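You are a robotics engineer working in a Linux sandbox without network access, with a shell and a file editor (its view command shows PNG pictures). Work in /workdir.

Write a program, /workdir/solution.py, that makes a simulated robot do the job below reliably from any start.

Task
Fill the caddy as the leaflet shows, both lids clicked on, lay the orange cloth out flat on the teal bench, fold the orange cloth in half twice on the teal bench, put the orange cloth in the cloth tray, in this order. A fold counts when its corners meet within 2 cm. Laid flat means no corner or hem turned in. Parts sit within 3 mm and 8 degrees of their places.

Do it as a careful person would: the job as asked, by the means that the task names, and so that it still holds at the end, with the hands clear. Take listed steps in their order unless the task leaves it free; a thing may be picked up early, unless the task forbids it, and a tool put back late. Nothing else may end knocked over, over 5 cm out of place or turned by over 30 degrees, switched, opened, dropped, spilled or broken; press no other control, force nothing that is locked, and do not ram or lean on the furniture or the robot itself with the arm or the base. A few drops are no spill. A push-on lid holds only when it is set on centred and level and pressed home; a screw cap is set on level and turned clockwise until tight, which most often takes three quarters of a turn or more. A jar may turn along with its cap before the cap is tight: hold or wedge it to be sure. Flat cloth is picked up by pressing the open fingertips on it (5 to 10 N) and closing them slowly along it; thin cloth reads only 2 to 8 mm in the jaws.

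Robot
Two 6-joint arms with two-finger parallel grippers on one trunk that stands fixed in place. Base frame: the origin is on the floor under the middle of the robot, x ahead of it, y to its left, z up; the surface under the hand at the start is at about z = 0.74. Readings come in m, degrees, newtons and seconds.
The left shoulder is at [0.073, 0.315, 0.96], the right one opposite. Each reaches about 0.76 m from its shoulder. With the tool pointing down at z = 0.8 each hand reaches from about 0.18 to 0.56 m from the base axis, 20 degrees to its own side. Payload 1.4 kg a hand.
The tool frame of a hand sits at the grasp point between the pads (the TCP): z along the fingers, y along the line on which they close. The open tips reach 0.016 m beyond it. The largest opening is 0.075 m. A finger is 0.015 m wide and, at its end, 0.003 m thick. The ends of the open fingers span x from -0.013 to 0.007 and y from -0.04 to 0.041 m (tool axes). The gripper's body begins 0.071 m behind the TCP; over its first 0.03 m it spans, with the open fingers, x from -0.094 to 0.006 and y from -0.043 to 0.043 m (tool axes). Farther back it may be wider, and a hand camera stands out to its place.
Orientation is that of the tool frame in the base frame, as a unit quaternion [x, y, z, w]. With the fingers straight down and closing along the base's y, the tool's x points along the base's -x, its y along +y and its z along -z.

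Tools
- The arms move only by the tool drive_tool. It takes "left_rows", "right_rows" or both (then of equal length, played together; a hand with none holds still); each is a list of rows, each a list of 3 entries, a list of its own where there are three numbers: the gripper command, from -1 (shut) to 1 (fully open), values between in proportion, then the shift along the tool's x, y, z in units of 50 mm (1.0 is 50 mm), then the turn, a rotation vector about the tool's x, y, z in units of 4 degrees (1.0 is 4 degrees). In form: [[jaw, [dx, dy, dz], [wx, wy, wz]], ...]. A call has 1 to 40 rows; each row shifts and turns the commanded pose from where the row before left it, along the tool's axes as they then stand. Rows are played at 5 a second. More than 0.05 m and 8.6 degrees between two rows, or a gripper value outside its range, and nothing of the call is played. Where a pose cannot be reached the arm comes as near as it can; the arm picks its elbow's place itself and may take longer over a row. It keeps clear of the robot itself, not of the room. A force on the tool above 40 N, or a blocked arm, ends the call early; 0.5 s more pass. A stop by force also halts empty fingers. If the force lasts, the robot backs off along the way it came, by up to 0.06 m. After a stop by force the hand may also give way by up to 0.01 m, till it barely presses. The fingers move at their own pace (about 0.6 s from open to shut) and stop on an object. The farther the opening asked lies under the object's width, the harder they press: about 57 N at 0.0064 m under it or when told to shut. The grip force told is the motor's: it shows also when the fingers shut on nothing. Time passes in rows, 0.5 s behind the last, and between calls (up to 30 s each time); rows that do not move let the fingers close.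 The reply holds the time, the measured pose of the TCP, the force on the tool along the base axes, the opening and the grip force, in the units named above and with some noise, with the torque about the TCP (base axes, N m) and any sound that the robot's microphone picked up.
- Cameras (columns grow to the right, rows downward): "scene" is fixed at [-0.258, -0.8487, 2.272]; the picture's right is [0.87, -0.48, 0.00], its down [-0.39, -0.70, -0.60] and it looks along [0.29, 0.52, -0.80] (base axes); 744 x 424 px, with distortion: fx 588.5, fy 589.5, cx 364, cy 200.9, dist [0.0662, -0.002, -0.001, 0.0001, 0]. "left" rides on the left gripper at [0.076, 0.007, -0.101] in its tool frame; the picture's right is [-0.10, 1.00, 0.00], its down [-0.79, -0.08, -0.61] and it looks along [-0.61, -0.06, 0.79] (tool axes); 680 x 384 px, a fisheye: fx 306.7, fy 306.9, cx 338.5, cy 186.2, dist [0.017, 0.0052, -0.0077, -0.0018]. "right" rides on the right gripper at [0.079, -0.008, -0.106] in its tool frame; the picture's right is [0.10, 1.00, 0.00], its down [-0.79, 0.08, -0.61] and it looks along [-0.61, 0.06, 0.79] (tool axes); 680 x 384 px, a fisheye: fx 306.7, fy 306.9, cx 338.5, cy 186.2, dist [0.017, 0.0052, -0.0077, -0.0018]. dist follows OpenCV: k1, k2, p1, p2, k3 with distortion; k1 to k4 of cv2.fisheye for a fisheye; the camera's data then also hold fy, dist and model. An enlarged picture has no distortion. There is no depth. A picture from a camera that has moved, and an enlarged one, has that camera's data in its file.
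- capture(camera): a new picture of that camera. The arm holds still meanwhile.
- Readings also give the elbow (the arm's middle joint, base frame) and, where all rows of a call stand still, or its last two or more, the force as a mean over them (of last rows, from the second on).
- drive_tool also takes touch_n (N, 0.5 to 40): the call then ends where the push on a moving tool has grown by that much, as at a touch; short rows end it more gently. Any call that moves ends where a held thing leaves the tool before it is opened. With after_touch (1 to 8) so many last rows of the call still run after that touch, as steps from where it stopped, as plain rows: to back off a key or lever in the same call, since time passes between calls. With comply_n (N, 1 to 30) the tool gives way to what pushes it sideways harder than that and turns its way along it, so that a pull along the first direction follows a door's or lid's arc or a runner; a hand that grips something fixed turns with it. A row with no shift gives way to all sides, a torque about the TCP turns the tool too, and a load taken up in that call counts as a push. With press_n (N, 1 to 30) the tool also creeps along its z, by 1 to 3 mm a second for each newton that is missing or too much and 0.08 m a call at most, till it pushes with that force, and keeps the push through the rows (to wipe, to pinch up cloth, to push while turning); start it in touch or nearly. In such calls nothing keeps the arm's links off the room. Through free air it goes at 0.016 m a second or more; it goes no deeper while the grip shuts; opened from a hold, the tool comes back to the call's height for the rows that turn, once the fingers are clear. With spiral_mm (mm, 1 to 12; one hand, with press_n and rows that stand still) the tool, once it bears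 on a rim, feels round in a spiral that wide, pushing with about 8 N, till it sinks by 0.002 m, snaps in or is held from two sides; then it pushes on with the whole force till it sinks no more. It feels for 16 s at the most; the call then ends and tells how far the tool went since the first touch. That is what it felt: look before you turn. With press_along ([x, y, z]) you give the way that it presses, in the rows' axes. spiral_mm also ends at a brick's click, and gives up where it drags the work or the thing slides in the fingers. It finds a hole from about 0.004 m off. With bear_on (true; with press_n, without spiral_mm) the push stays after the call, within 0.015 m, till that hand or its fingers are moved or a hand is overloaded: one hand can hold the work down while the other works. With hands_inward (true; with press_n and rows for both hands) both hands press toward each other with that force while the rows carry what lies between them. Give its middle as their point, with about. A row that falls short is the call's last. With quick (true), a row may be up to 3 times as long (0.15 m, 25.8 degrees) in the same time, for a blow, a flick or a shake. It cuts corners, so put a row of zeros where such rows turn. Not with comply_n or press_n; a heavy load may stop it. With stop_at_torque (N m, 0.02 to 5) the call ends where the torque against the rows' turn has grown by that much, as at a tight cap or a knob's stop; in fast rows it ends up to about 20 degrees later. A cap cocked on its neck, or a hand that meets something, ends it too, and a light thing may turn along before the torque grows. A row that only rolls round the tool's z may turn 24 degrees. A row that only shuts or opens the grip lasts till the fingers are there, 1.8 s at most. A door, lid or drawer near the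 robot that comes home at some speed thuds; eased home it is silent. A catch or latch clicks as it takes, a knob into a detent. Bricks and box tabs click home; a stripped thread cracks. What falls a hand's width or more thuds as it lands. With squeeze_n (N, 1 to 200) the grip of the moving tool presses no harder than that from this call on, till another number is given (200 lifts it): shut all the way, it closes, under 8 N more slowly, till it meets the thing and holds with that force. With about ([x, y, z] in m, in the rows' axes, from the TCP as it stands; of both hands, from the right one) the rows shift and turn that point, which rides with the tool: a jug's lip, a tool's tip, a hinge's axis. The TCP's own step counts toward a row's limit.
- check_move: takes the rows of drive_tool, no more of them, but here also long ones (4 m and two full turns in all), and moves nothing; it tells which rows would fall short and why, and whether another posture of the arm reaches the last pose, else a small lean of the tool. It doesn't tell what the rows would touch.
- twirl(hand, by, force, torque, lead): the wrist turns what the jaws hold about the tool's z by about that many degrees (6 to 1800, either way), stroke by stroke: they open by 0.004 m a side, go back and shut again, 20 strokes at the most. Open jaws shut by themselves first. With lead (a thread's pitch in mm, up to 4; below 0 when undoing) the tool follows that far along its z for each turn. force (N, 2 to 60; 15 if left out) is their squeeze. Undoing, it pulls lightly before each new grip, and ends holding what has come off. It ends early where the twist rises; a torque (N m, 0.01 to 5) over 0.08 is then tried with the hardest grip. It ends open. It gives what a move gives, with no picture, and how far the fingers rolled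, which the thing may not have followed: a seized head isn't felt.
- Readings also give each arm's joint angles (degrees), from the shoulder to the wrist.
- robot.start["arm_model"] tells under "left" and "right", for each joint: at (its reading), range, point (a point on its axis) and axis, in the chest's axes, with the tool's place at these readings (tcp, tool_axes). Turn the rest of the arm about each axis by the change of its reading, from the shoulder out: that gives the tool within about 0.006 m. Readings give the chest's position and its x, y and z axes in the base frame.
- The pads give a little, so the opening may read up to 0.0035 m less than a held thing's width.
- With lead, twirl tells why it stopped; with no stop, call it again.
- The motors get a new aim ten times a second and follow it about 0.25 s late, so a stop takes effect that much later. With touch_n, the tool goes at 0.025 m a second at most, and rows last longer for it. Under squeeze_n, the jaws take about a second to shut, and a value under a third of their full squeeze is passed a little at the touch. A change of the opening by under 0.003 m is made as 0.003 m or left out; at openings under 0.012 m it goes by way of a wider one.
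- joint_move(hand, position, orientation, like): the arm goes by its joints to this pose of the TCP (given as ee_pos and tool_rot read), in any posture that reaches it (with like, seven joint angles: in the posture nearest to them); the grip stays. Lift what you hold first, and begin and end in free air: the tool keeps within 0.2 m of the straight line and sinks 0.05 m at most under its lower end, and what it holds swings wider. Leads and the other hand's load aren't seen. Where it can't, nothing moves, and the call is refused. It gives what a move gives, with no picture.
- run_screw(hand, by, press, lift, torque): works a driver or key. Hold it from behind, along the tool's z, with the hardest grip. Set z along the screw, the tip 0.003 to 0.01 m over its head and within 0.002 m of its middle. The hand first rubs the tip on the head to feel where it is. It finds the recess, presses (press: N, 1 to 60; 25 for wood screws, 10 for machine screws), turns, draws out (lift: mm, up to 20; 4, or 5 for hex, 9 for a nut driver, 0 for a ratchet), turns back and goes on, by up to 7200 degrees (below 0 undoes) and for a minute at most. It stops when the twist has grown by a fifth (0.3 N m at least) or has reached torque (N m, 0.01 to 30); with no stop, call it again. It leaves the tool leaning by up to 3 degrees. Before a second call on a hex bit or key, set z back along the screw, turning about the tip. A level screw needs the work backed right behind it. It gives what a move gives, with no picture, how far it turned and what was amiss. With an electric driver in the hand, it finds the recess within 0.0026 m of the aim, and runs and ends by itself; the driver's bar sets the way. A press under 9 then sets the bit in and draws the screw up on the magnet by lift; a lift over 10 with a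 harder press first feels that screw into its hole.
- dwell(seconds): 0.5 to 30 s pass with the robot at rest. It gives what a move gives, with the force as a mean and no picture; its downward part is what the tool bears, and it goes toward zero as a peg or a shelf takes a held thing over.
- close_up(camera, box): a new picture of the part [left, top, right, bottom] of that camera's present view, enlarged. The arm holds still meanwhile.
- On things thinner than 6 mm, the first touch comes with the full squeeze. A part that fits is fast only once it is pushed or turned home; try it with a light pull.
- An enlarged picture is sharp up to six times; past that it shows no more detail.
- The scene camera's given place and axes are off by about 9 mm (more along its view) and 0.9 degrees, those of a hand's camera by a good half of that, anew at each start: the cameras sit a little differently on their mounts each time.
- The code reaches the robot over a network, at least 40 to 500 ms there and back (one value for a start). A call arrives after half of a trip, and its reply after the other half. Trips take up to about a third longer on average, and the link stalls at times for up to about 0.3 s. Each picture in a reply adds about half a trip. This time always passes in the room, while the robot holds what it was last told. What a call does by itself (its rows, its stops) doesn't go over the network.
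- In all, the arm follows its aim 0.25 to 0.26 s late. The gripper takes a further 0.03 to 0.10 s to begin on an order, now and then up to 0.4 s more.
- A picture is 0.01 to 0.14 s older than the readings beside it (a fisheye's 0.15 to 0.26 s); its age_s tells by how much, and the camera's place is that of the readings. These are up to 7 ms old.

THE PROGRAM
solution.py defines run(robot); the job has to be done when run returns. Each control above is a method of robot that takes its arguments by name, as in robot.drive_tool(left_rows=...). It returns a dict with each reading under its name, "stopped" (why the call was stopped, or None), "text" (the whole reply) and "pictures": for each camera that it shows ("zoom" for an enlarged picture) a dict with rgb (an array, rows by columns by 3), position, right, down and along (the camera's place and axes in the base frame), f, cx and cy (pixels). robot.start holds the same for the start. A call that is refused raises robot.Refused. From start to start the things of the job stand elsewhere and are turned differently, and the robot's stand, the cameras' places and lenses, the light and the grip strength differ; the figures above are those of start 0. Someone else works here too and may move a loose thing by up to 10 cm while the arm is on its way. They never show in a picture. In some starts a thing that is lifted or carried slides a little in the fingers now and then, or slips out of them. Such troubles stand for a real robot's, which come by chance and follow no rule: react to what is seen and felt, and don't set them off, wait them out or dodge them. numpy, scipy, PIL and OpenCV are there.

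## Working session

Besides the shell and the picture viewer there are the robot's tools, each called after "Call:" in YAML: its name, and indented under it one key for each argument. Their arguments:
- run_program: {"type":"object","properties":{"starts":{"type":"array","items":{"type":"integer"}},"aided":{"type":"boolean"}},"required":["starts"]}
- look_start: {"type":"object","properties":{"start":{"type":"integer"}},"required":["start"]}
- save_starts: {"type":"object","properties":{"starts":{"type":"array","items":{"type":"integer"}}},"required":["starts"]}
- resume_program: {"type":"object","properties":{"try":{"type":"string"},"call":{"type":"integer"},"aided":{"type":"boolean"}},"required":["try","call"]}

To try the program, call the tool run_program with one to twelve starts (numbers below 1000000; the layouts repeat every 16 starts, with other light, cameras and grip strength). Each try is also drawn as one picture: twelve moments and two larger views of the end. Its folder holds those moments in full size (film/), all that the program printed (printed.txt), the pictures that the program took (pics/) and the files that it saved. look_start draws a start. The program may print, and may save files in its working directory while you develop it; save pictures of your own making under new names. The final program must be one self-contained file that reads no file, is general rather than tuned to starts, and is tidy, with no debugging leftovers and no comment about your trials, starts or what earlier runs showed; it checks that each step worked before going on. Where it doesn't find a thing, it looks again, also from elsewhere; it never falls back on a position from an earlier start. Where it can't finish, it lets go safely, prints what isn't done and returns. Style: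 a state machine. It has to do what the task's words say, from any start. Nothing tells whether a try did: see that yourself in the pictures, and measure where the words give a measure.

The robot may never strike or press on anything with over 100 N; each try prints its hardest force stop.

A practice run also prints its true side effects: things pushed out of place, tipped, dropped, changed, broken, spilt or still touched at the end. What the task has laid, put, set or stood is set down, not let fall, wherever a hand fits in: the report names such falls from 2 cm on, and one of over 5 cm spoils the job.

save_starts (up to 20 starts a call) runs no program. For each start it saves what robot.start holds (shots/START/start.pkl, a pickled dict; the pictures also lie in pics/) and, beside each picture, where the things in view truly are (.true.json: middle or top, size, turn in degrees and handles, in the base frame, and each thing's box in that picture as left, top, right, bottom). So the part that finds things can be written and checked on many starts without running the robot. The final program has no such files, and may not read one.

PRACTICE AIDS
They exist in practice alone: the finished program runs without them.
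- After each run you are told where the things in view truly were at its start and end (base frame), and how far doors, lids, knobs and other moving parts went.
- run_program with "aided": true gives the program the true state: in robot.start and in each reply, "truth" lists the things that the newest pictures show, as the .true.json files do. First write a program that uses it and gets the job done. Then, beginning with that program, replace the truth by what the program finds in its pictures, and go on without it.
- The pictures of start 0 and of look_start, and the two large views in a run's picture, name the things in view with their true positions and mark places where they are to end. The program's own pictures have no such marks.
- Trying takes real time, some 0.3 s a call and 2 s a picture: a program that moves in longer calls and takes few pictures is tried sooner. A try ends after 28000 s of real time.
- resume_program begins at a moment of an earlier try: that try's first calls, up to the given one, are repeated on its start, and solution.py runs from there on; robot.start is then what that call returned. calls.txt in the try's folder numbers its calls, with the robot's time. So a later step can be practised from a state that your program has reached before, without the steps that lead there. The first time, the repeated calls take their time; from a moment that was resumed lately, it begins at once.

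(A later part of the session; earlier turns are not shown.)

```bash
cd /workdir/src; cat p0_head.py p1_arm.py
```

```text
"""Fill the cleaning caddy, then flatten the cloth, fold it twice and put it in the tray."""
import itertools
import re
from collections import namedtuple
from contextlib import suppress

import cv2
import numpy as np
from scipy.linalg import block_diag
from scipy.ndimage import gaussian_filter1d
from scipy.spatial.transform import Rotation

BENCH_Z = 0.74
HANDS = ("left", "right")
OPEN = 0.075
TIP = 0.015
UP = np.array([0.0, 0.0, 1.0])


class Trouble(Exception):
    """A step did not work; the state machine decides whether to try again."""


# ------------------------------------------------------------------ geometry

Pose = namedtuple("Pose", "p R")
Stance = namedtuple("Stance", "tip yaw lean")


def vec(*parts):
    return np.hstack(parts).astype(float)


def norm(v):
    return np.linalg.norm(v, axis=-1)


def unit(v):
    v = np.asarray(v, float)
    return v / (norm(v)[..., None] + 1e-12)


def dot(a, b):
    return (a * b).sum(-1)


def cross(a, b):
    return a[..., [1, 2, 0]] * b[..., [2, 0, 1]] - a[..., [2, 0, 1]] * b[..., [1, 2, 0]]


def spun(axis, angle, v):
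    """Vectors turned about unit axes."""
    cos, sin = np.cos(angle)[..., None], np.sin(angle)[..., None]
    return v * cos + cross(axis, v) * sin + axis * dot(axis, v)[..., None] * (1 - cos)


def turn(rotvec):
    return cv2.Rodrigues(np.asarray(rotvec, float))[0]


def turn_of(matrix):
    return Rotation.from_matrix(matrix).as_rotvec()


def squared_up(matrix):
    u, _, v = np.linalg.svd(matrix)
    return u @ v


def angle_about(axis, a, b):
    return np.arctan2(dot(axis, cross(a, b)), dot(a, b) - dot(a, axis) * dot(b, axis))


def wrapped(angle):
    return (angle + np.pi) % (2 * np.pi) - np.pi


def heading(v):
    return np.degrees(np.arctan2(v[1], v[0]))


def towards(degrees):
    angle = np.radians(degrees)
    return np.stack([np.cos(angle), np.sin(angle), 0 * angle], -1)


def pointing(yaw=0.0, lean=0.0):
    """Tool axes with the jaws level: the camera looks along yaw, and the fingers lean that way."""
    yaw, lean = np.broadcast_arrays(yaw, lean)
    across = towards(yaw + 90)
    along = spun(across, -np.radians(lean), -UP)
    return np.stack([cross(across, along), across, along], -1)


def tipped(tip, yaw, lean):
    """The tool's pose with the lowest edge of its fingertips at a point."""
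    rot, edge = pointing(yaw, lean), 0.006 * np.clip(np.asarray(lean) / 10, 0, 1)
    return Pose(tip - rot[..., 2] * TIP - rot[..., 0] * edge[..., None], rot)


def stance_of(pose):
    yaw = heading(cross(pose.R[:, 1], UP))
    lean = np.degrees(np.arctan2(pose.R[:, 2] @ towards(yaw), -pose.R[2, 2]))
    return Stance(pose.p - tipped(0, yaw, lean).p, yaw, lean)


def stacked(poses):
    return Pose(*map(np.array, zip(*poses)))


def picked(poses, which):
    return Pose(poses.p[which], poses.R[which])


def shifted(pose, by):
    return Pose(pose.p + by, pose.R)


def between(a, b, part):
    return Pose(a.p + (b.p - a.p) * part, a.R @ turn(turn_of(a.R.T @ b.R) * part))


def to_world(pose, points):
    return pose.p + np.asarray(points) @ pose.R.T


def carried(poses, points):
    """Where each of several poses takes the same points."""
    return poses.p[..., None, :] + points @ np.swapaxes(poses.R, -1, -2)


def to_local(pose, points):
    return (np.asarray(points) - pose.p) @ pose.R


# ---------------------------------------------------------------------- arms

JOINTS = [0, 1, 3, 4, 5, 6]
LIMIT_MARGIN = np.radians(3.0)
HAND_MASS_CENTRE = np.array([-0.04, 0.0, -0.12])
STIFFNESS = np.array([80.0, 80.0, 80.0, 10.0, 10.0, 10.0])
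BACKMOST_SHOULDER = np.radians(-26)
LEAST_BEND = np.radians(15)
HAND_BALLS = np.array([(0, 0, 0), (-0.044, 0.035, -0.08), (-0.044, -0.035, -0.08), (-0.044, 0, -0.166),
                       (0.078, 0, -0.115)])
BALL_RADII = np.array([0.04, 0.054, 0.054, 0.078, 0.05, 0.075, 0.07, 0.075, 0.082])
PLATFORM_EDGE = np.array([0.16, 0.87])


def apart(first, second):
    """The gap between two arms, given the middles of their balls."""
    return (norm(first[..., None, :] - second[..., None, :, :]) - BALL_RADII - BALL_RADII[:, None]).min((-1, -2))


class Chain:
    """Kinematics of one arm: a turret, three parallel pitch joints and a two-axis wrist."""

    def __init__(self, model, chest):
        self.at = np.radians(model["at"])[JOINTS]
        self.low, self.high = np.radians(model["range"])[JOINTS].T
        self.points = np.array(model["point"])[JOINTS] + chest
        self.axes = unit(np.array(model["axis"])[JOINTS])
        self.tool = Pose(np.array(model["tcp"]) + chest, squared_up(np.array(model["tool_axes"]).T))
        self.wrist = self.points[5] + self.axes[5] * ((self.points[4] - self.points[5]) @ self.axes[5])
        self.radial = cross(self.axes[1], UP)
        self.base = self.points[0]
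        self.upper, self.fore = (self._in_plane(link) for link in np.diff(self.points[1:4], axis=0))
        self.low[1:3] = BACKMOST_SHOULDER, self.at[2] - np.angle(self.fore / self.upper) + LEAST_BEND

    def frames(self, q):
        """The tool's pose, and a point on and the direction of each joint's axis."""
        rot, shift, points, axes = np.eye(3), np.zeros(3), [], []
        for point, axis, angle in zip(self.points, self.axes, q - self.at):
            points.append(rot @ point + shift)
            axes.append(rot @ axis)
            step = turn(axis * angle)
            shift, rot = shift + rot @ (point - step @ point), rot @ step
        return Pose(rot @ self.tool.p + shift, rot @ self.tool.R), np.array(points), np.array(axes)

    def forward(self, q):
        return self.frames(q)[0]

    def jacobian(self, q, at=None):
        pose, points, axes = self.frames(q)
        return np.vstack([np.cross(axes, (pose.p if at is None else at) - points).T, axes.T])

    def _in_plane(self, v):
        return v[..., 2] + 1j * dot(v, self.radial)

    def links(self, q):
        """Where the elbow and the forearm's end are, for one or many sets of joint angles."""
        swing, first, second = np.moveaxis(q - self.at, -1, 0)[:3]
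        elbow = spun(self.axes[1], first, self.points[2] - self.points[1]) + self.points[1] - self.base
        end = spun(self.axes[1], first + second, self.points[3] - self.points[2]) + elbow
        return [self.base + spun(self.axes[0], swing, point) for point in (elbow, end)]

    def inverse(self, pose):
        """Elbow-up joint angles for one or many poses; beyond reach the elbow comes out straight."""
        pitch_axis, tool = self.axes[1], self.tool
        wrist = pose.p + pose.R @ to_local(tool, self.wrist) - self.base
        swing = angle_about(UP, self.radial, wrist)
        wrist, back, along = (spun(UP, -swing, v) for v in (wrist, pose.R[..., 0], pose.R[..., 2]))
        tilt_axis = np.sign(self.axes[4] @ cross(pitch_axis, tool.R[:, 2])) * unit(cross(pitch_axis, along))
        pitch = angle_about(pitch_axis, self.axes[4], tilt_axis)
        link, tool_back, tool_along, roll_axis = (spun(pitch_axis, pitch, v) for v in (
            self.points[3] - self.wrist, tool.R[:, 0], tool.R[:, 2], self.axes[5]))
        span = self._in_plane(self.base + wrist + link - self.points[1])
        cosine = (abs(self.upper) ** 2 + abs(span) ** 2 - abs(self.fore) ** 2) / (2 * abs(self.upper) * abs(span))
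        elbow = abs(self.upper) * span / abs(span) * np.exp(-1j * np.arccos(np.clip(cosine, -1, 1)))
        first, second = np.angle(elbow / self.upper), np.angle((span - elbow) / self.fore)
        tilt = angle_about(tilt_axis, tool_along, along)
        roll = angle_about(spun(tilt_axis, tilt, roll_axis), spun(tilt_axis, tilt, tool_back), back)
        q = self.at + np.stack([swing * self.axes[0][2], first, second - first, pitch - second, tilt, roll], -1)
        middle = (self.low + self.high) / 2
        return middle + wrapped(q - middle)

    def room(self, q):
        return np.minimum(q - self.low, self.high - q).min(-1)

    def refine(self, q, pose, spread=0.001):
        """Joint angles near q that fit a read pose."""
        for _ in range(2):
            now, jac = self.forward(q), self.jacobian(q)
            weight = 1 / vec([1e-4] * 3, [spread] * 3)
            miss = vec(pose.p - now.p, turn_of(pose.R @ now.R.T)) * weight
            jac = jac * weight[:, None]
            q = q + np.linalg.solve(jac.T @ jac + np.eye(6) / 0.001 ** 2, jac.T @ miss)
        return q


class Arm:
    """One arm: its readings, the pose it was last told, its friction and its calibration."""

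    strictness = 1.0

    def __init__(self, name, start):
        self.name = name
        self.chain = Chain(start["arm_model"][name], np.array(start["chest position"]))
        self.q = self.chain.at.copy()
        self.told = self.chain.tool
        self.jaw = self.width = start[name + "_width"]
        self.force = np.zeros(3)
        self.squeeze = 0.0
        self.drag = np.radians([[0.35, 1.1, 0.8, 0.8, 0.8, 0.8]]) * [[-1], [1]]
        self.way = np.zeros(6)
        self.astray = False
        self.errors = np.zeros(13)
        camera = Picture(start["pictures"][name]).pose
        self.mount = Pose(to_local(self.chain.tool, camera.p), self.chain.tool.R.T @ camera.R)

    def read(self, reply):
        name = self.name
        if name + "_ee_pos" not in reply:
            return
        pose = Pose(np.array(reply[name + "_ee_pos"]), Rotation.from_quat(reply[name + "_tool_rot"]).as_matrix())
        self.q = self.chain.refine(np.radians(reply[name + "_joint angles"])[JOINTS], pose)
        self.width = reply[name + "_width"]
        self.squeeze = reply[name + "_finger_force"]
        self.force = np.array(reply.get(name + "_mean force", reply[name + "_force"]))

    def error_basis(self, q, pose):
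        """How the joints' true angles depend on their errors: offsets, the elbow's sag and the turret's scale."""
        chain = self.chain
        lever = pose.p + pose.R @ HAND_MASS_CENTRE - chain.links(q)[0]
        basis = np.tile(np.eye(6, 8), q.shape[:-1] + (1, 1))
        basis[..., 2, 6] = dot(cross(lever, -UP), spun(chain.axes[0], q[..., 0] - chain.at[0], chain.axes[2]))
        basis[..., 0, 7] = q[..., 0]
        return basis

    def true_pose(self, q, errors):
        """The errors are eight of the joints, then the shift and the tilt of the arm's foot."""
        tool = self.chain.forward(q + self.error_basis(q, self.chain.forward(q)) @ errors[:8])
        foot, tilt = self.chain.base, turn(vec(errors[11:], 0))
        return Pose(foot + errors[8:11] + tilt @ (tool.p - foot), tilt @ tool.R)

    def error_jacobian(self, q):
        pose = self.chain.forward(q)
        swivel = np.cross(np.eye(3), pose.p - self.chain.base).T
        foot = np.block([[np.eye(3), swivel], [np.zeros((3, 3)), np.eye(3)]])
        return np.hstack([self.chain.jacobian(q) @ self.error_basis(q, pose), foot[:, :5]])

    @property
    def pose(self):
        return self.true_pose(self.q, self.errors)

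    @property
    def stance(self):
        return stance_of(self.pose)

    @property
    def laden(self):
        return self.width > self.jaw + 0.0008 and self.jaw < 0.001

    def solve(self, pose):
        """The readings at which the tool truly has a pose, or each of many."""
        foot, tilt = self.chain.base, turn(vec(self.errors[11:], 0))
        pose = Pose(foot + (pose.p - foot - self.errors[8:11]) @ tilt, tilt.T @ pose.R)
        q = self.chain.inverse(pose)
        return q - self.error_basis(q, pose) @ self.errors[:8]

    def reaches(self, pose, margin=LIMIT_MARGIN):
        return self.chain.room(self.solve(pose)) >= margin

    def balls(self, pose):
        """The middles of balls that enclose hand and forearm."""
        elbow, end = (point[..., None, :] for point in self.chain.links(self.solve(pose)))
        return np.concatenate([carried(pose, HAND_BALLS), end + (elbow - end) * [[0], [0.28], [0.56], [0.85]]], -2)

    def comfortable(self, pose, sag=0.0):
        """Whether poses are well in reach and, even if commanded that much lower, clear of the robot's platform."""
        beyond = np.maximum(self.balls(pose)[..., ::2] - PLATFORM_EDGE - [0, sag], 0)
        return self.reaches(pose, 2 * LIMIT_MARGIN) & np.all(norm(beyond) > BALL_RADII - 0.005, -1)

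    def joints_for(self, pose):
        if not self.reaches(pose, 0.0):
            raise Trouble(f"the {self.name} hand cannot reach {np.round(pose.p, 3)}")
        return self.solve(pose)

    @property
    def lag(self):
        return self.chain.refine(self.chain.inverse(self.told), self.told) - self.q

    def commands(self, path, share=1.0):
        """Joint commands that lead each moving joint by its friction."""
        lead, before, out = self.lag.clip(*self.drag), self.q, []
        for q in path:
            moving = np.abs(q - before) > np.radians(0.025)
            way = np.sign(q - before)
            drag = np.where(way > 0, self.drag[1], self.drag[0])
            lead = np.where(moving, drag * share, lead)
            self.way = np.where(moving, way, self.way)
            before = np.where(moving, q, before)
            out.append(q + lead if self.chain.room(q + lead) > 0 else q)
        return out

    def effort(self, force, point):
        """The lead of the joints that makes a point of the tool push with a force."""
        at = to_world(self.chain.forward(self.q), point)
        return self.chain.jacobian(self.q, at)[:3].T @ force / STIFFNESS

    def learn(self, before):
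        """Take the lag of the joints that have just slid as their friction."""
        lag = self.lag
        for joint, moved in enumerate(self.q - before):
            if moved * self.way[joint] > np.radians(0.08) and abs(lag[joint]) < np.radians(3):
                side = int(moved > 0)
                gain = 0.8 if abs(moved) < np.radians(3) else 0.3
                self.drag[side, joint] += gain * (lag[joint] - self.drag[side, joint])
        self.drag.sort(axis=0)


class Motion:
    """Moves the arms in true coordinates and takes pictures."""

    def __init__(self, robot):
        self.robot = robot
        self.arms = {name: Arm(name, robot.start) for name in HANDS}
        self.reply = robot.start

    def call(self, control, **arguments):
        try:
            reply = getattr(self.robot, control)(**arguments)
        except self.robot.Refused as refusal:
            raise Trouble(f"{control} was refused: {refusal}") from refusal
        for arm in self.arms.values():
            arm.read(reply)
        self.reply = reply
        return reply

    def play(self, tracks, **options):
        """Play lists of (commanded pose, opening), one for each arm. True if all of it ran."""
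        count = max(len(track) for track in tracks.values())
        tracks = {arm: [(arm.told, arm.jaw)] + track + track[-1:] * (count - len(track))
                  for arm, track in tracks.items()}
        steps = {arm: [track[0]] for arm, track in tracks.items()}
        for i in range(count):
            pairs = {arm: track[i:i + 2] for arm, track in tracks.items()}
            size = max(max(norm(b.p - a.p) / 0.049, norm(turn_of(a.R.T @ b.R)) / np.radians(8.4))
                       for (a, _), (b, _) in pairs.values())
            parts = int(size) + 1
            for arm, ((a, _), (b, jaw)) in pairs.items():
                steps[arm] += [(between(a, b, (k + 1) / parts), jaw) for k in range(parts)]
        total = len(next(iter(steps.values()))) - 1
        return all(self._drive({arm: track[i:i + 41] for arm, track in steps.items()}, options)
                   for i in range(0, total, 40))

    def _drive(self, tracks, options):
        rows = {arm.name + "_rows": [[float(np.clip(2 * jaw / OPEN - 1, -1, 1)),
                                      (to_local(a, b.p) / 0.05).round(7).tolist(),
                                      (np.degrees(turn_of(a.R.T @ b.R)) / 4).round(7).tolist()]
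                                     for (a, _), (b, jaw) in zip(track, track[1:])]
                for arm, track in tracks.items()}
        reply = self.call("drive_tool", **rows, **options)
        cut = reply["stopped"] or "out of reach" in reply["text"]
        row = re.search(r"row (\d+)", reply["stopped"] or reply["text"]) if cut else None
        for arm, track in tracks.items():
            last = min(int(row.group(1)), len(track) - 1) if row else len(track) - 1
            arm.told, arm.jaw = track[last]
            now = arm.chain.forward(arm.q)
            if "now the measured one" in reply["text"]:
                arm.told = now
            elif "row's line" in reply["text"]:
                along = unit(arm.told.p - track[last - 1][0].p)
                arm.told = shifted(arm.told, along * ((now.p - arm.told.p) @ along))
            elif cut:
                arm.told = between(track[last - 1][0], arm.told, 0.5)
            arm.astray |= bool(cut) and "now the measured one" not in reply["text"]
        return not cut

    def follow(self, paths, jaws=None, share=1.0, rest=0, **options):
        """Take the arms through lists of joint readings, one a row."""
        tracks, befores = {}, {}
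        for arm, path in paths.items():
            self.regain(arm)
            jaw = arm.jaw if jaws is None else jaws
            track = [(arm.chain.forward(q), jaw) for q in arm.commands(path, share)]
            tracks[arm], befores[arm] = track + track[-1:] * rest, arm.q
        done = self.play(tracks, **options)
        if done and "press_n" not in options:
            for arm, before in befores.items():
                arm.learn(before)
        return done

    @staticmethod
    def paces(length, step):
        """Parts of a way, one a row, that start and end gently."""
        count = int(np.ceil(length / step)) or 1
        weights = np.minimum(np.minimum(np.arange(1, count + 3), np.arange(count + 2, 0, -1)), 3.0)
        if count < 3:
            weights = np.ones(count)
        return np.cumsum(weights) / weights.sum()

    def through(self, ways, step, **options):
        """Move at an even pace through lists of joint readings, equally many for each arm."""
        knots = {arm: np.array([arm.q, *way]) for arm, way in ways.items()}
        lengths = [np.maximum(norm(np.diff([arm.chain.forward(q).p for q in way], axis=0)),
                              0.25 * np.abs(np.diff(way, axis=0)).max(1)) for arm, way in knots.items()]
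        marks = vec(0, np.cumsum(np.max(lengths, 0) + 1e-6))
        parts = self.paces(marks[-1], step) * marks[-1]
        return self.follow({arm: np.column_stack([np.interp(parts, marks, joint) for joint in way.T])
                            for arm, way in knots.items()}, **options)

    def straight(self, goals, step=0.02, **options):
        """Move the tools along straight lines, cutting past what is out of reach on the way."""
        ways = {}
        for arm, goal in goals.items():
            poses = [between(arm.pose, goal, part) for part in np.arange(1, 8) / 8]
            way = np.array([arm.q, *map(arm.solve, poses), arm.joints_for(goal)])
            known = np.flatnonzero(vec(1, arm.chain.room(way[1:]) >= 0))
            ways[arm] = np.column_stack([np.interp(range(1, 9), known, joint) for joint in way[known].T])
        return self.through(ways, step, **options)

    def settle(self, goals, within=0.0005, tries=5, point=np.zeros(3)):
        """Creep on until a point of each tool is where the goals have it."""
        for _ in range(tries):
            paths = {}
            for arm, goal in goals.items():
                now = arm.pose
                if (norm(to_world(now, point) - to_world(goal, point)) > within
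                        or norm(turn_of(goal.R @ now.R.T)) > np.radians(0.2) + within * 8):
                    paths[arm] = [arm.joints_for(goal)]
            if not paths or not self.follow(paths, share=0.95, rest=1):
                return

    def regain(self, arm):
        """In free air, make sure of the commanded pose after a call that was cut short."""
        if arm.astray:
            now, arm.astray = arm.chain.forward(arm.q), False
            with suppress(Trouble):
                self.call("joint_move", hand=arm.name, position=now.p.tolist(),
                          orientation=Rotation.from_matrix(now.R).as_quat().tolist())
                arm.told = now

    def push(self, loads, point=(0, 0, TIP), rows=3, **options):
        """Lead each tool from where it stands so that a point of it presses with a force."""
        return self.play({arm: [(arm.chain.forward(arm.q + arm.lag + arm.effort(force, point) * share), arm.jaw)
                                for share in np.arange(1, rows + 1) / rows] for arm, force in loads.items()}, **options)

    def grip(self, arms, opening, rows=1, **options):
        """Open or shut the fingers, evenly over some rows."""
        return self.play({arm: [(arm.told, jaw) for jaw in np.linspace(arm.jaw, opening, rows + 1)[1:]]
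                          for arm in arms}, **options)

    def picture(self, camera, box=None):
        if box is None:
            return Picture(self.call("capture", camera=camera)["pictures"][camera])
        return Picture(self.call("close_up", camera=camera, box=[int(v) for v in box])["pictures"]["zoom"])
```

```bash
cd /workdir/src; cat p2_picture.py p3_survey.py
```

```text
# ------------------------------------------------------------------ pictures

HUES = {"red": (-12, 14), "orange": (17, 39), "yellow": (42, 68), "green": (100, 150),
        "teal": (155, 194), "blue": (200, 235)}
Outline = namedtuple("Outline", "points tangents inward")
Edges = namedtuple("Edges", "points misses slopes tried")


class Picture:
    """A picture with its lens and the pose of its camera."""

    def __init__(self, data):
        self.rgb = data["rgb"]
        self.pose = Pose(np.array(data["position"], float),
                         squared_up(np.array([data["right"], data["down"], data["along"]]).T))
        self.focal = np.array([data["f"], data.get("fy", data["f"])])
        self.centre = np.array([data["cx"], data["cy"]])
        self.fisheye = data.get("model") == "fisheye"
        self.dist = np.array(data.get("dist", np.zeros(4)), float)
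        self.size = np.array(self.rgb.shape[1::-1])
        self.zoom = self.focal[0] / 307
        smooth = cv2.GaussianBlur(self.rgb.astype(np.float32) / 255, (0, 0), 0.7)
        self.hue, self.saturation, self.value = cv2.split(cv2.cvtColor(smooth, cv2.COLOR_RGB2HSV))
        light = (self.rgb.astype(np.float32) / 255) ** 2.2
        self.light = cv2.GaussianBlur(light, (0, 0), 0.7) * (100 / np.percentile(light[::4, ::4, 1], 70))
        self.clear = np.zeros(self.rgb.shape[:2], np.uint8)
        self.clear[2:-2, 2:-2] = 1
        if self.fisheye:
            rows, columns = np.indices(self.clear.shape)
            self.clear[np.hypot(columns - self.centre[0], rows - self.centre[1]) > 1.06 * self.focal[0]] = 0

    def _bend(self, square):
        k = self.dist
        square = np.minimum(square, 2.1)
        return 1 + square * (k[0] + square * (k[1] + square * (k[2] + square * k[3])))

    def project(self, points):
        local = to_local(self.pose, points)
        flat, depth = local[..., :2], local[..., 2:]
        if self.fisheye:
            off = norm(flat)[..., None] + 1e-12
            angle = np.arctan2(off, depth)
            return flat / off * angle * self._bend(angle ** 2) * self.focal + self.centre
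        return flat / np.maximum(depth, 1e-3) * self.focal + self.centre

    def rays(self, pixels):
        flat = (np.asarray(pixels, float) - self.centre) / self.focal
        if not self.fisheye:
            return unit(np.concatenate([flat, np.ones_like(flat[..., :1])], -1)) @ self.pose.R.T
        angle = off = norm(flat)[..., None] + 1e-12
        for _ in range(5):
            angle = off / self._bend(angle ** 2)
        return np.concatenate([flat / off * np.sin(angle), np.cos(angle)], -1) @ self.pose.R.T

    def on_plane(self, pixels, z):
        rays = self.rays(pixels)
        return self.pose.p + rays * (z - self.pose.p[2]) / np.minimum(rays[..., 2:], -1e-3)

    def colour(self, name):
        """The mask of one colour."""
        if name == "dark":
            return (self.value < 0.42) & (self.saturation < 0.33)
        if name == "pale":
            return (self.value > 0.4) & (self.saturation < 0.25)
        low, high = HUES[name]
        floor = {"teal": 0.28, "orange": 0.55, "yellow": 0.5, "red": 0.45}.get(name, 0.38)
        return ((self.hue - low) % 360 < high - low) & (self.saturation > floor) & (self.value > 0.12)

    def mix(self, *weights):
        """A weighted sum of the channels, in linear light scaled to the picture's middle brightness."""
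        return self.light @ np.float32(weights)

    @staticmethod
    def read(image, pixels, outside=0.0):
        """An image's values at an array of pixels."""
        pixels = np.asarray(pixels, np.float32)
        grid = pixels if pixels.ndim == 3 else pixels.reshape(-1, 1, 2)
        values = cv2.remap(image.astype(np.float32), grid, None, cv2.INTER_LINEAR,
                           borderMode=cv2.BORDER_CONSTANT, borderValue=[outside] * 3)
        return values.reshape(pixels.shape[:-1] + image.shape[2:])

    def shape(self, points):
        """The mask of the convex body that these points span."""
        mask = np.zeros_like(self.clear)
        points = points[to_local(self.pose, points)[:, 2] > (-0.02 if self.fisheye else 0.005)]
        if len(points) > 2:
            pixels = np.rint(self.project(points).clip(-20000, 20000)).astype(np.int32)
            cv2.fillConvexPoly(mask, cv2.convexHull(pixels), 1)
        return mask

    def hide(self, points):
        self.clear[self.shape(points) > 0] = 0

    def edges(self, image, outline, reach, floor):
        """Find where an image rises on the way out across an outline; any change counts in a colour image."""
        points, tangents, inward = outline
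        at = self.project(points)
        along = unit(self.project(points + tangents * 1e-4) - at)
        out = along[:, ::-1] * [1, -1]
        out *= -np.sign(((self.project(points + inward * 1e-4) - at) * out).sum(1))[:, None]
        seen = np.all([self.read(self.clear, at + out * side) > 0.99 for side in (-2, 2)], 0) if len(at) else []
        if not np.any(seen):
            return Edges(np.zeros((0, 3)), np.zeros(0), np.zeros((0, 3)), 0)
        points, at, along, out = points[seen], at[seen], along[seen], out[seen]
        steps = np.arange(-reach - 3, reach + 3.01, 0.5)
        lines = at[:, None] + out[:, None] * steps[:, None]
        profile = sum(self.read(image, lines + along[:, None] * side) for side in (-1.5, 0, 1.5)) / 3
        rise = gaussian_filter1d(profile, 1.4, axis=1, order=1) * 2
        rise = (norm(rise) if rise.ndim == 3 else rise) * (self.read(self.clear, lines) > 0.99)
        peaks = (rise >= np.roll(rise, 1, 1)) & (rise >= np.roll(rise, -1, 1)) & (np.abs(steps) <= reach)
        best = (rise * peaks * np.exp(-0.5 * (steps / reach) ** 2)).argmax(1).clip(1, len(steps) - 2)
        rows = np.arange(len(at))
        before, peak, after = (rise[rows, best + k] for k in (-1, 0, 1))
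        found = peaks[rows, best] & (peak > floor) & (before != 0) & (after != 0)
        offset = steps[best] + 0.25 * (before - after) / np.minimum(before - 2 * peak + after, -1e-9)
        slopes = np.stack([((self.project(points + axis * 1e-5) - at) * out).sum(1) for axis in np.eye(3)], 1) / 1e-5
        return Edges(points[found], -offset[found], slopes[found], len(at))


def joined(outlines):
    return Outline(*map(np.vstack, zip(*outlines)))


def placed(pose, outline):
    return Outline(to_world(pose, outline.points), outline.tangents @ pose.R.T, outline.inward @ pose.R.T)


def segment(a, b, inward, spacing, spare=0.002):
    length = norm(b - a)
    parts = np.linspace(spare, length - spare, max(int(length / spacing), 2))[:, None] / length
    return Outline(a + (b - a) * parts, np.tile(unit(b - a), (len(parts), 1)), np.tile(inward, (len(parts), 1)))


def circle(centre, radius, count=32):
    angles = np.arange(count) * 2 * np.pi / count
    out = np.column_stack([np.cos(angles), np.sin(angles), np.zeros(count)])
    return Outline(centre + radius * out, np.cross(UP, out), -out)


def block(low, high, count=2):
    """A lattice of points that fills a box."""
    return np.array(list(itertools.product(*np.linspace(low, high, count).T)))


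def finger_points(opening, margin=0.0):
    """Points on each of the two fingers, in tool axes: slices of nine from the tip to the root."""
    slices = ((TIP + margin, -0.007, 0.003), (-0.012, -0.026, 0.008), (-0.03, -0.039, 0.015), (-0.05, -0.06, 0.024),
              (-0.071, -0.094, 0.026))
    points = np.vstack([np.unique(block([back - margin, -margin, z], [0.006 + margin, thick + margin, z], 3), axis=0)
                        for z, back, thick in slices]) + [0, opening / 2, 0]
    return points, points * [1, -1, 1]


def hand_points(opening):
    """Points on the fingers, and points on the gripper's body and camera, in tool axes."""
    fingers = np.vstack([np.vstack([points, (points[:-9] + points[9:]) / 2]) for points in finger_points(opening)])
    body = block([-0.094, -0.055, -0.13], [0.006, 0.055, -0.071], 5)
    shell = (np.abs(body - body.mean(0)) > np.ptp(body, axis=0) * 0.49).any(1)
    return fingers, np.vstack([body[shell], block([0.05, -0.025, -0.135], [0.098, 0.025, -0.097], 3)])


def robust_step(misses, slopes, offset, information, scale, noise):
    """The change of parameters that best cancels the misses, given a prior; and the information after it."""
    step = np.zeros(len(offset))
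    for widen in (4, 2, 1, 1, 1):
        weights = 1 / (1 + ((misses + slopes @ step) / (scale * widen)) ** 2) ** 2 / noise ** 2
        total = slopes.T @ (weights[:, None] * slopes) + information
        step = -np.linalg.solve(total, slopes.T @ (weights * misses) + information @ offset)
    return step, total


class Plan:
    """A grid over the bench, on which pictures are seen from above."""

    def __init__(self, low, high, cell):
        self.low, self.cell = np.array(low), cell
        self.xy = np.stack(np.meshgrid(*(np.arange(a, b, cell) for a, b in zip(low, high)), indexing="ij"), -1)

    def pixels(self, picture, z):
        return picture.project(np.dstack([self.xy, np.full(self.xy.shape[:2], z)]))

    def view(self, picture, image, z):
        return picture.read(image * picture.clear, self.pixels(picture, z))

    def index(self, points):
        return (np.asarray(points)[..., :2] - self.low) / self.cell

    def place(self, index):
        return self.low + np.asarray(index) * self.cell


# ---------------------------------------------------- calibration and fixtures

Fixture = namedtuple("Fixture", "index half height colour contrast holes")
HOLES = {"dispenser": (0.004, 0.0638, 0.02275), "tube": (0.004, 0.0159, 0.01375),
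         "dropper": (0.004, -0.024, 0.01575), "blower": (0.004, -0.0679, 0.01775)}
FIXTURES = {"caddy": Fixture(38, (0.037, 0.105), 0.026, "dark", (-0.3, 1.0, 0.0), list(HOLES.values())),
            "tray": Fixture(41, (0.1168, 0.1168), 0.023, "blue", (0.0, 1.0, -0.28), [])}
ARM_MEAN = vec(np.zeros(12), np.radians([3.0, -0.4]), np.zeros(5))
ARM_SPREAD = vec([0.005] * 3, np.radians([0.3] * 3), np.radians([0.4, 0.4, 0.9, 2.6, 1.4, 1.2, 3.5, 0.4]),
                 [0.007, 0.004, 0.003], np.radians([0.3, 0.3]))
PICTURE_SPREAD = vec([0.0006] * 3, np.radians([0.15] * 3))
FIXTURE_SPREAD = vec(0.02, 0.02, 0.2)
REACHES = (9, 7, 5, 4, 3, 2, 1.5, 1.5)
SURPRISE = 50
BENCH = Plan((0.1, -0.75), (0.9, 0.9), 0.004)


def box_outline(fixture, eye):
    """The silhouette of a fixture, in its own axes, as seen from a point."""
    corners = [vec(a * fixture.half[0], b * fixture.half[1], 0) for a, b in ((1, 1), (-1, 1), (-1, -1), (1, -1))]
    outward = [towards(angle) for angle in (90, 180, 270, 0)]
    facing = [(eye - corner) @ out > 0 for corner, out in zip(corners, outward)]
    top, spare, parts = UP * fixture.height, 0.003 if fixture.holes else 0.015, []
    for i, corner in enumerate(corners):
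        lift, inward = (0, UP) if facing[i] else (top, -outward[i])
        parts.append(segment(corner + lift, corners[(i + 1) % 4] + lift, inward, 0.005, spare))
        if fixture.holes and facing[i] != facing[i - 1]:
            parts.append(segment(corner, corner + top, -outward[i - 1 if facing[i] else i], 0.005))
    return joined(parts)


def finger_outline():
    """The silhouette of the open fingers from the hand's camera, in tool axes."""
    pad = OPEN / 2
    corners = np.array([(-0.038, pad, -0.0297), (-0.0072, pad, TIP), (0.006, pad, TIP), (0.006, 0.0404, TIP),
                        (0.006, 0.0452, -0.012), (0.006, 0.0567, -0.0397)])
    inward = np.array([(1, 0, 0), (0, 0, -1), (0, 0, -1), (0, -1, 0), (0, -1, 0)], float)
    return joined([segment(a * mirror, b * mirror, way * mirror, 0.0015, 0.001)
                   for mirror in ([1, 1, 1], [1, -1, 1]) for a, b, way in zip(corners, corners[1:], inward)])


class Survey:
    """Joint estimate of how the arms and their cameras truly sit and of where caddy and tray stand.

    For each arm the state holds the camera's shift and turn on its mount and the errors of the joints;
    for each fixture it holds x, y and yaw.
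    """

    def __init__(self, arms):
        self.first = {arm: 19 * i for i, arm in enumerate(arms)}
        self.state = vec(ARM_MEAN, ARM_MEAN, np.zeros(6))
        self.spread = np.diag(vec(ARM_SPREAD, ARM_SPREAD, FIXTURE_SPREAD, FIXTURE_SPREAD) ** 2)
        self.known = set()
        self._share()

    def pose_of(self, name, state=None):
        x, y, yaw = (self.state if state is None else state)[FIXTURES[name].index:][:3]
        return Pose(vec(x, y, BENCH_Z), turn(UP * yaw))

    def loosen(self, name, share):
        """Allow for a fixture having been nudged."""
        part = slice(FIXTURES[name].index, FIXTURES[name].index + 3)
        self.spread[part, part] += np.diag((FIXTURE_SPREAD * share) ** 2)

    def _aim(self, picture, state):
        """Give a picture the poses of its tool and its camera; the last six values are its own error."""
        arm, own = picture.arm, state[self.first[picture.arm]:][:19]
        tool = arm.true_pose(picture.q, own[6:])
        picture.tool = Pose(tool.p + state[-6:-3], turn(state[-3:]) @ tool.R)
        picture.pose = Pose(to_world(picture.tool, picture.mount.p + own[:3]),
                            picture.tool.R @ turn(own[3:6]) @ picture.mount.R)

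    def adopt(self, picture, arm):
        """Pose a fresh picture by the calibration and mask the gripper in it."""
        read = arm.chain.forward(arm.q)
        picture.arm, picture.q = arm, arm.q
        picture.mount = Pose(to_local(read, picture.pose.p), read.R.T @ picture.pose.R)
        self._aim(picture, vec(self.state, np.zeros(6)))
        picture.unmasked, picture.opening = picture.clear, arm.width
        self._mask(picture)
        return picture

    def _mask(self, picture):
        picture.clear = picture.unmasked.copy()
        doubt = np.sqrt(np.diag(self.spread)[self.first[picture.arm]:][:3].mean())
        for points in finger_points(picture.opening, 0.001 + doubt):
            for part in (points[:18], points[9:]):
                picture.hide(to_world(picture.tool, part))
        picture.hide(to_world(picture.tool, block([-0.1, -0.06, -0.13], [0.007, 0.06, -0.062 + doubt], 6)))

    def _slopes(self, picture, edges, name, state):
        """How the edges' misses depend on the state."""
        arm, first, g = picture.arm, self.first[picture.arm], edges.slopes
        slopes = np.zeros((len(g), len(state)))
        swivel = np.cross(edges.points - picture.pose.p, g)
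        slopes[:, first:first + 6] = -np.hstack([g @ picture.tool.R, swivel @ picture.tool.R])
        if name is not None:
            twist = -np.hstack([g, np.cross(edges.points - picture.tool.p, g)])
            slopes[:, first + 6:first + 19] = twist @ arm.error_jacobian(picture.q)
            slopes[:, -6:] = twist
            index = FIXTURES[name].index
            slopes[:, index:index + 2] = g[:, :2]
            slopes[:, index + 2] = np.cross(edges.points - self.pose_of(name, state).p, g)[:, 2]
        return slopes

    def _prior(self):
        return vec(self.state, np.zeros(6)), block_diag(np.linalg.inv(self.spread), np.diag(PICTURE_SPREAD ** -2))

    def _accept(self, picture, state, information):
        self.state, self.spread = state[:-6], np.linalg.inv(information)[:-6, :-6]
        self._aim(picture, state)
        self._share()

    def _share(self):
        for arm, first in self.first.items():
            arm.errors = self.state[first + 6:first + 19]

    def observe_fingers(self, picture):
        """Refine a camera's place on its mount by the open fingers. False if they were not made out."""
        mean, information = self._prior()
        state, green, picture.clear = mean.copy(), picture.mix(0, 1, 0), picture.unmasked
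        for reach in (40, 25, 15, 9, 5, 3, 2, 1.5):
            self._aim(picture, state)
            edges = picture.edges(green, placed(picture.tool, finger_outline()), reach, 3)
            slopes = self._slopes(picture, edges, None, state)
            step, total = robust_step(edges.misses, slopes, state - mean, information, reach / 3, 0.4 * reach)
            state += step
        found = np.sum(np.abs(edges.misses + slopes @ step) < 0.6) > 0.75 * len(finger_outline().points)
        self._accept(picture, *((state, total) if found else (mean, information)))
        self._mask(picture)
        return found

    def match(self, picture, name):
        """Where a fixture's footprint matches a picture best, as x, y and yaw."""
        fixture = FIXTURES[name]
        inside = picture.colour(fixture.colour).astype(np.float32)
        body, teal = (BENCH.view(picture, image, BENCH_Z + fixture.height / 2)
                      for image in (inside, picture.colour("teal")))
        size = int((np.hypot(*fixture.half) + 0.04) / BENCH.cell)
        grid = np.moveaxis(np.indices((2 * size + 1,) * 2) - size, 0, -1) * BENCH.cell
        best = (-np.inf, None)
        for yaw in np.radians(np.arange(-90, 90, 3) if fixture.holes else np.arange(-45, 45, 3)):
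            beyond = (np.abs(grid @ turn(UP * yaw)[:2, :2]) - fixture.half).max(-1)
            core, rim = np.float32(beyond < 0), np.float32((beyond > 0.004) & (beyond < 0.03))
            core, rim = core / core.sum(), rim / rim.sum()
            score = (cv2.filter2D(body, -1, core - rim, borderType=cv2.BORDER_CONSTANT)
                     + cv2.filter2D(teal, -1, 0.7 * rim - core, borderType=cv2.BORDER_CONSTANT))
            cell = np.unravel_index(score.argmax(), score.shape)
            if score[cell] > best[0]:
                best = score[cell], vec(BENCH.place(cell), yaw)
        return best[1] if best[0] > 0.6 else None

    def _fit(self, picture, name, mean, information, start, reaches):
        """Fit the state to a fixture's edges; gives the share of the edges that agree, state and information."""
        fixture, state = FIXTURES[name], start.copy()
        contrast, green = picture.mix(*fixture.contrast), picture.mix(0, 1, 0)
        for reach in reaches:
            self._aim(picture, state)
            pose = self.pose_of(name, state)
            outline = box_outline(fixture, to_local(pose, picture.pose.p))
            found = [picture.edges(contrast, placed(pose, outline), reach * picture.zoom, 1.5)]
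            if fixture.holes and reach < 6:
                rims = joined([circle(vec(x, y, fixture.height), radius) for x, y, radius in fixture.holes])
                found.append(picture.edges(green, placed(pose, rims), reach * picture.zoom, 1.0))
            misses = np.hstack([edges.misses for edges in found]) / picture.zoom
            slopes = np.vstack([self._slopes(picture, edges, name, state) for edges in found]) / picture.zoom
            step, total = robust_step(misses, slopes, state - mean, information, reach / 3, 0.25 * reach)
            state += step
        agree = np.sum(np.abs(misses + slopes @ step) < 0.6)
        if (state - mean) @ information @ (state - mean) > SURPRISE:
            agree = 0
        return agree / max(sum(edges.tried for edges in found), 110), state, total

    def observe(self, picture, name, search=True):
        """Refine the state by a fixture that a picture shows. False if it was not made out."""
        before, fits = (picture.tool, picture.pose), []
        if name in self.known:
            mean, information = self._prior()
            fits.append(self._fit(picture, name, mean, information, mean, REACHES))
            picture.tool, picture.pose = before
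        place = self.match(picture, name) if search and not (fits and fits[0][0] > 0.8) else None
        if place is not None:
            period = 2 * np.pi if FIXTURES[name].holes else np.pi / 2
            for yaw in np.arange(place[2], place[2] + period - 0.1, np.pi):
                yaw += period * np.round((self.state[FIXTURES[name].index + 2] - yaw) / period)
                fits.append(self._refit(picture, name, vec(place[:2], yaw)))
            picture.tool, picture.pose = before
        share, state, information = max(fits, key=lambda fit: fit[0], default=(0, None, None))
        if share < (0.65 if name in self.known else 0.8):
            return False
        self._accept(picture, state, information)
        self.known.add(name)
        return True

    def _refit(self, picture, name, place):
        """Fit from a place found anew: as the calibration's error if that explains it, else as a move."""
        part = slice(FIXTURES[name].index, FIXTURES[name].index + 3)
        mean, information = self._prior()
        free_mean, free = mean.copy(), self.spread.copy()
        free_mean[part], free[part, :], free[:, part] = place, 0, 0
        free[part, part] = np.diag(FIXTURE_SPREAD ** 2)
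        free_information = information.copy()
        free_information[:-6, :-6] = np.linalg.inv(free)
        _, state, total = moved = self._fit(picture, name, free_mean, free_information, free_mean, REACHES)
        if name not in self.known:
            return moved
        state = state - np.linalg.solve(total - free_information + information,
                                        information @ (state - mean) - free_information @ (state - free_mean))
        if (state - mean) @ information @ (state - mean) > SURPRISE:
            return moved
        return self._fit(picture, name, mean, information, state, REACHES[2:])
```

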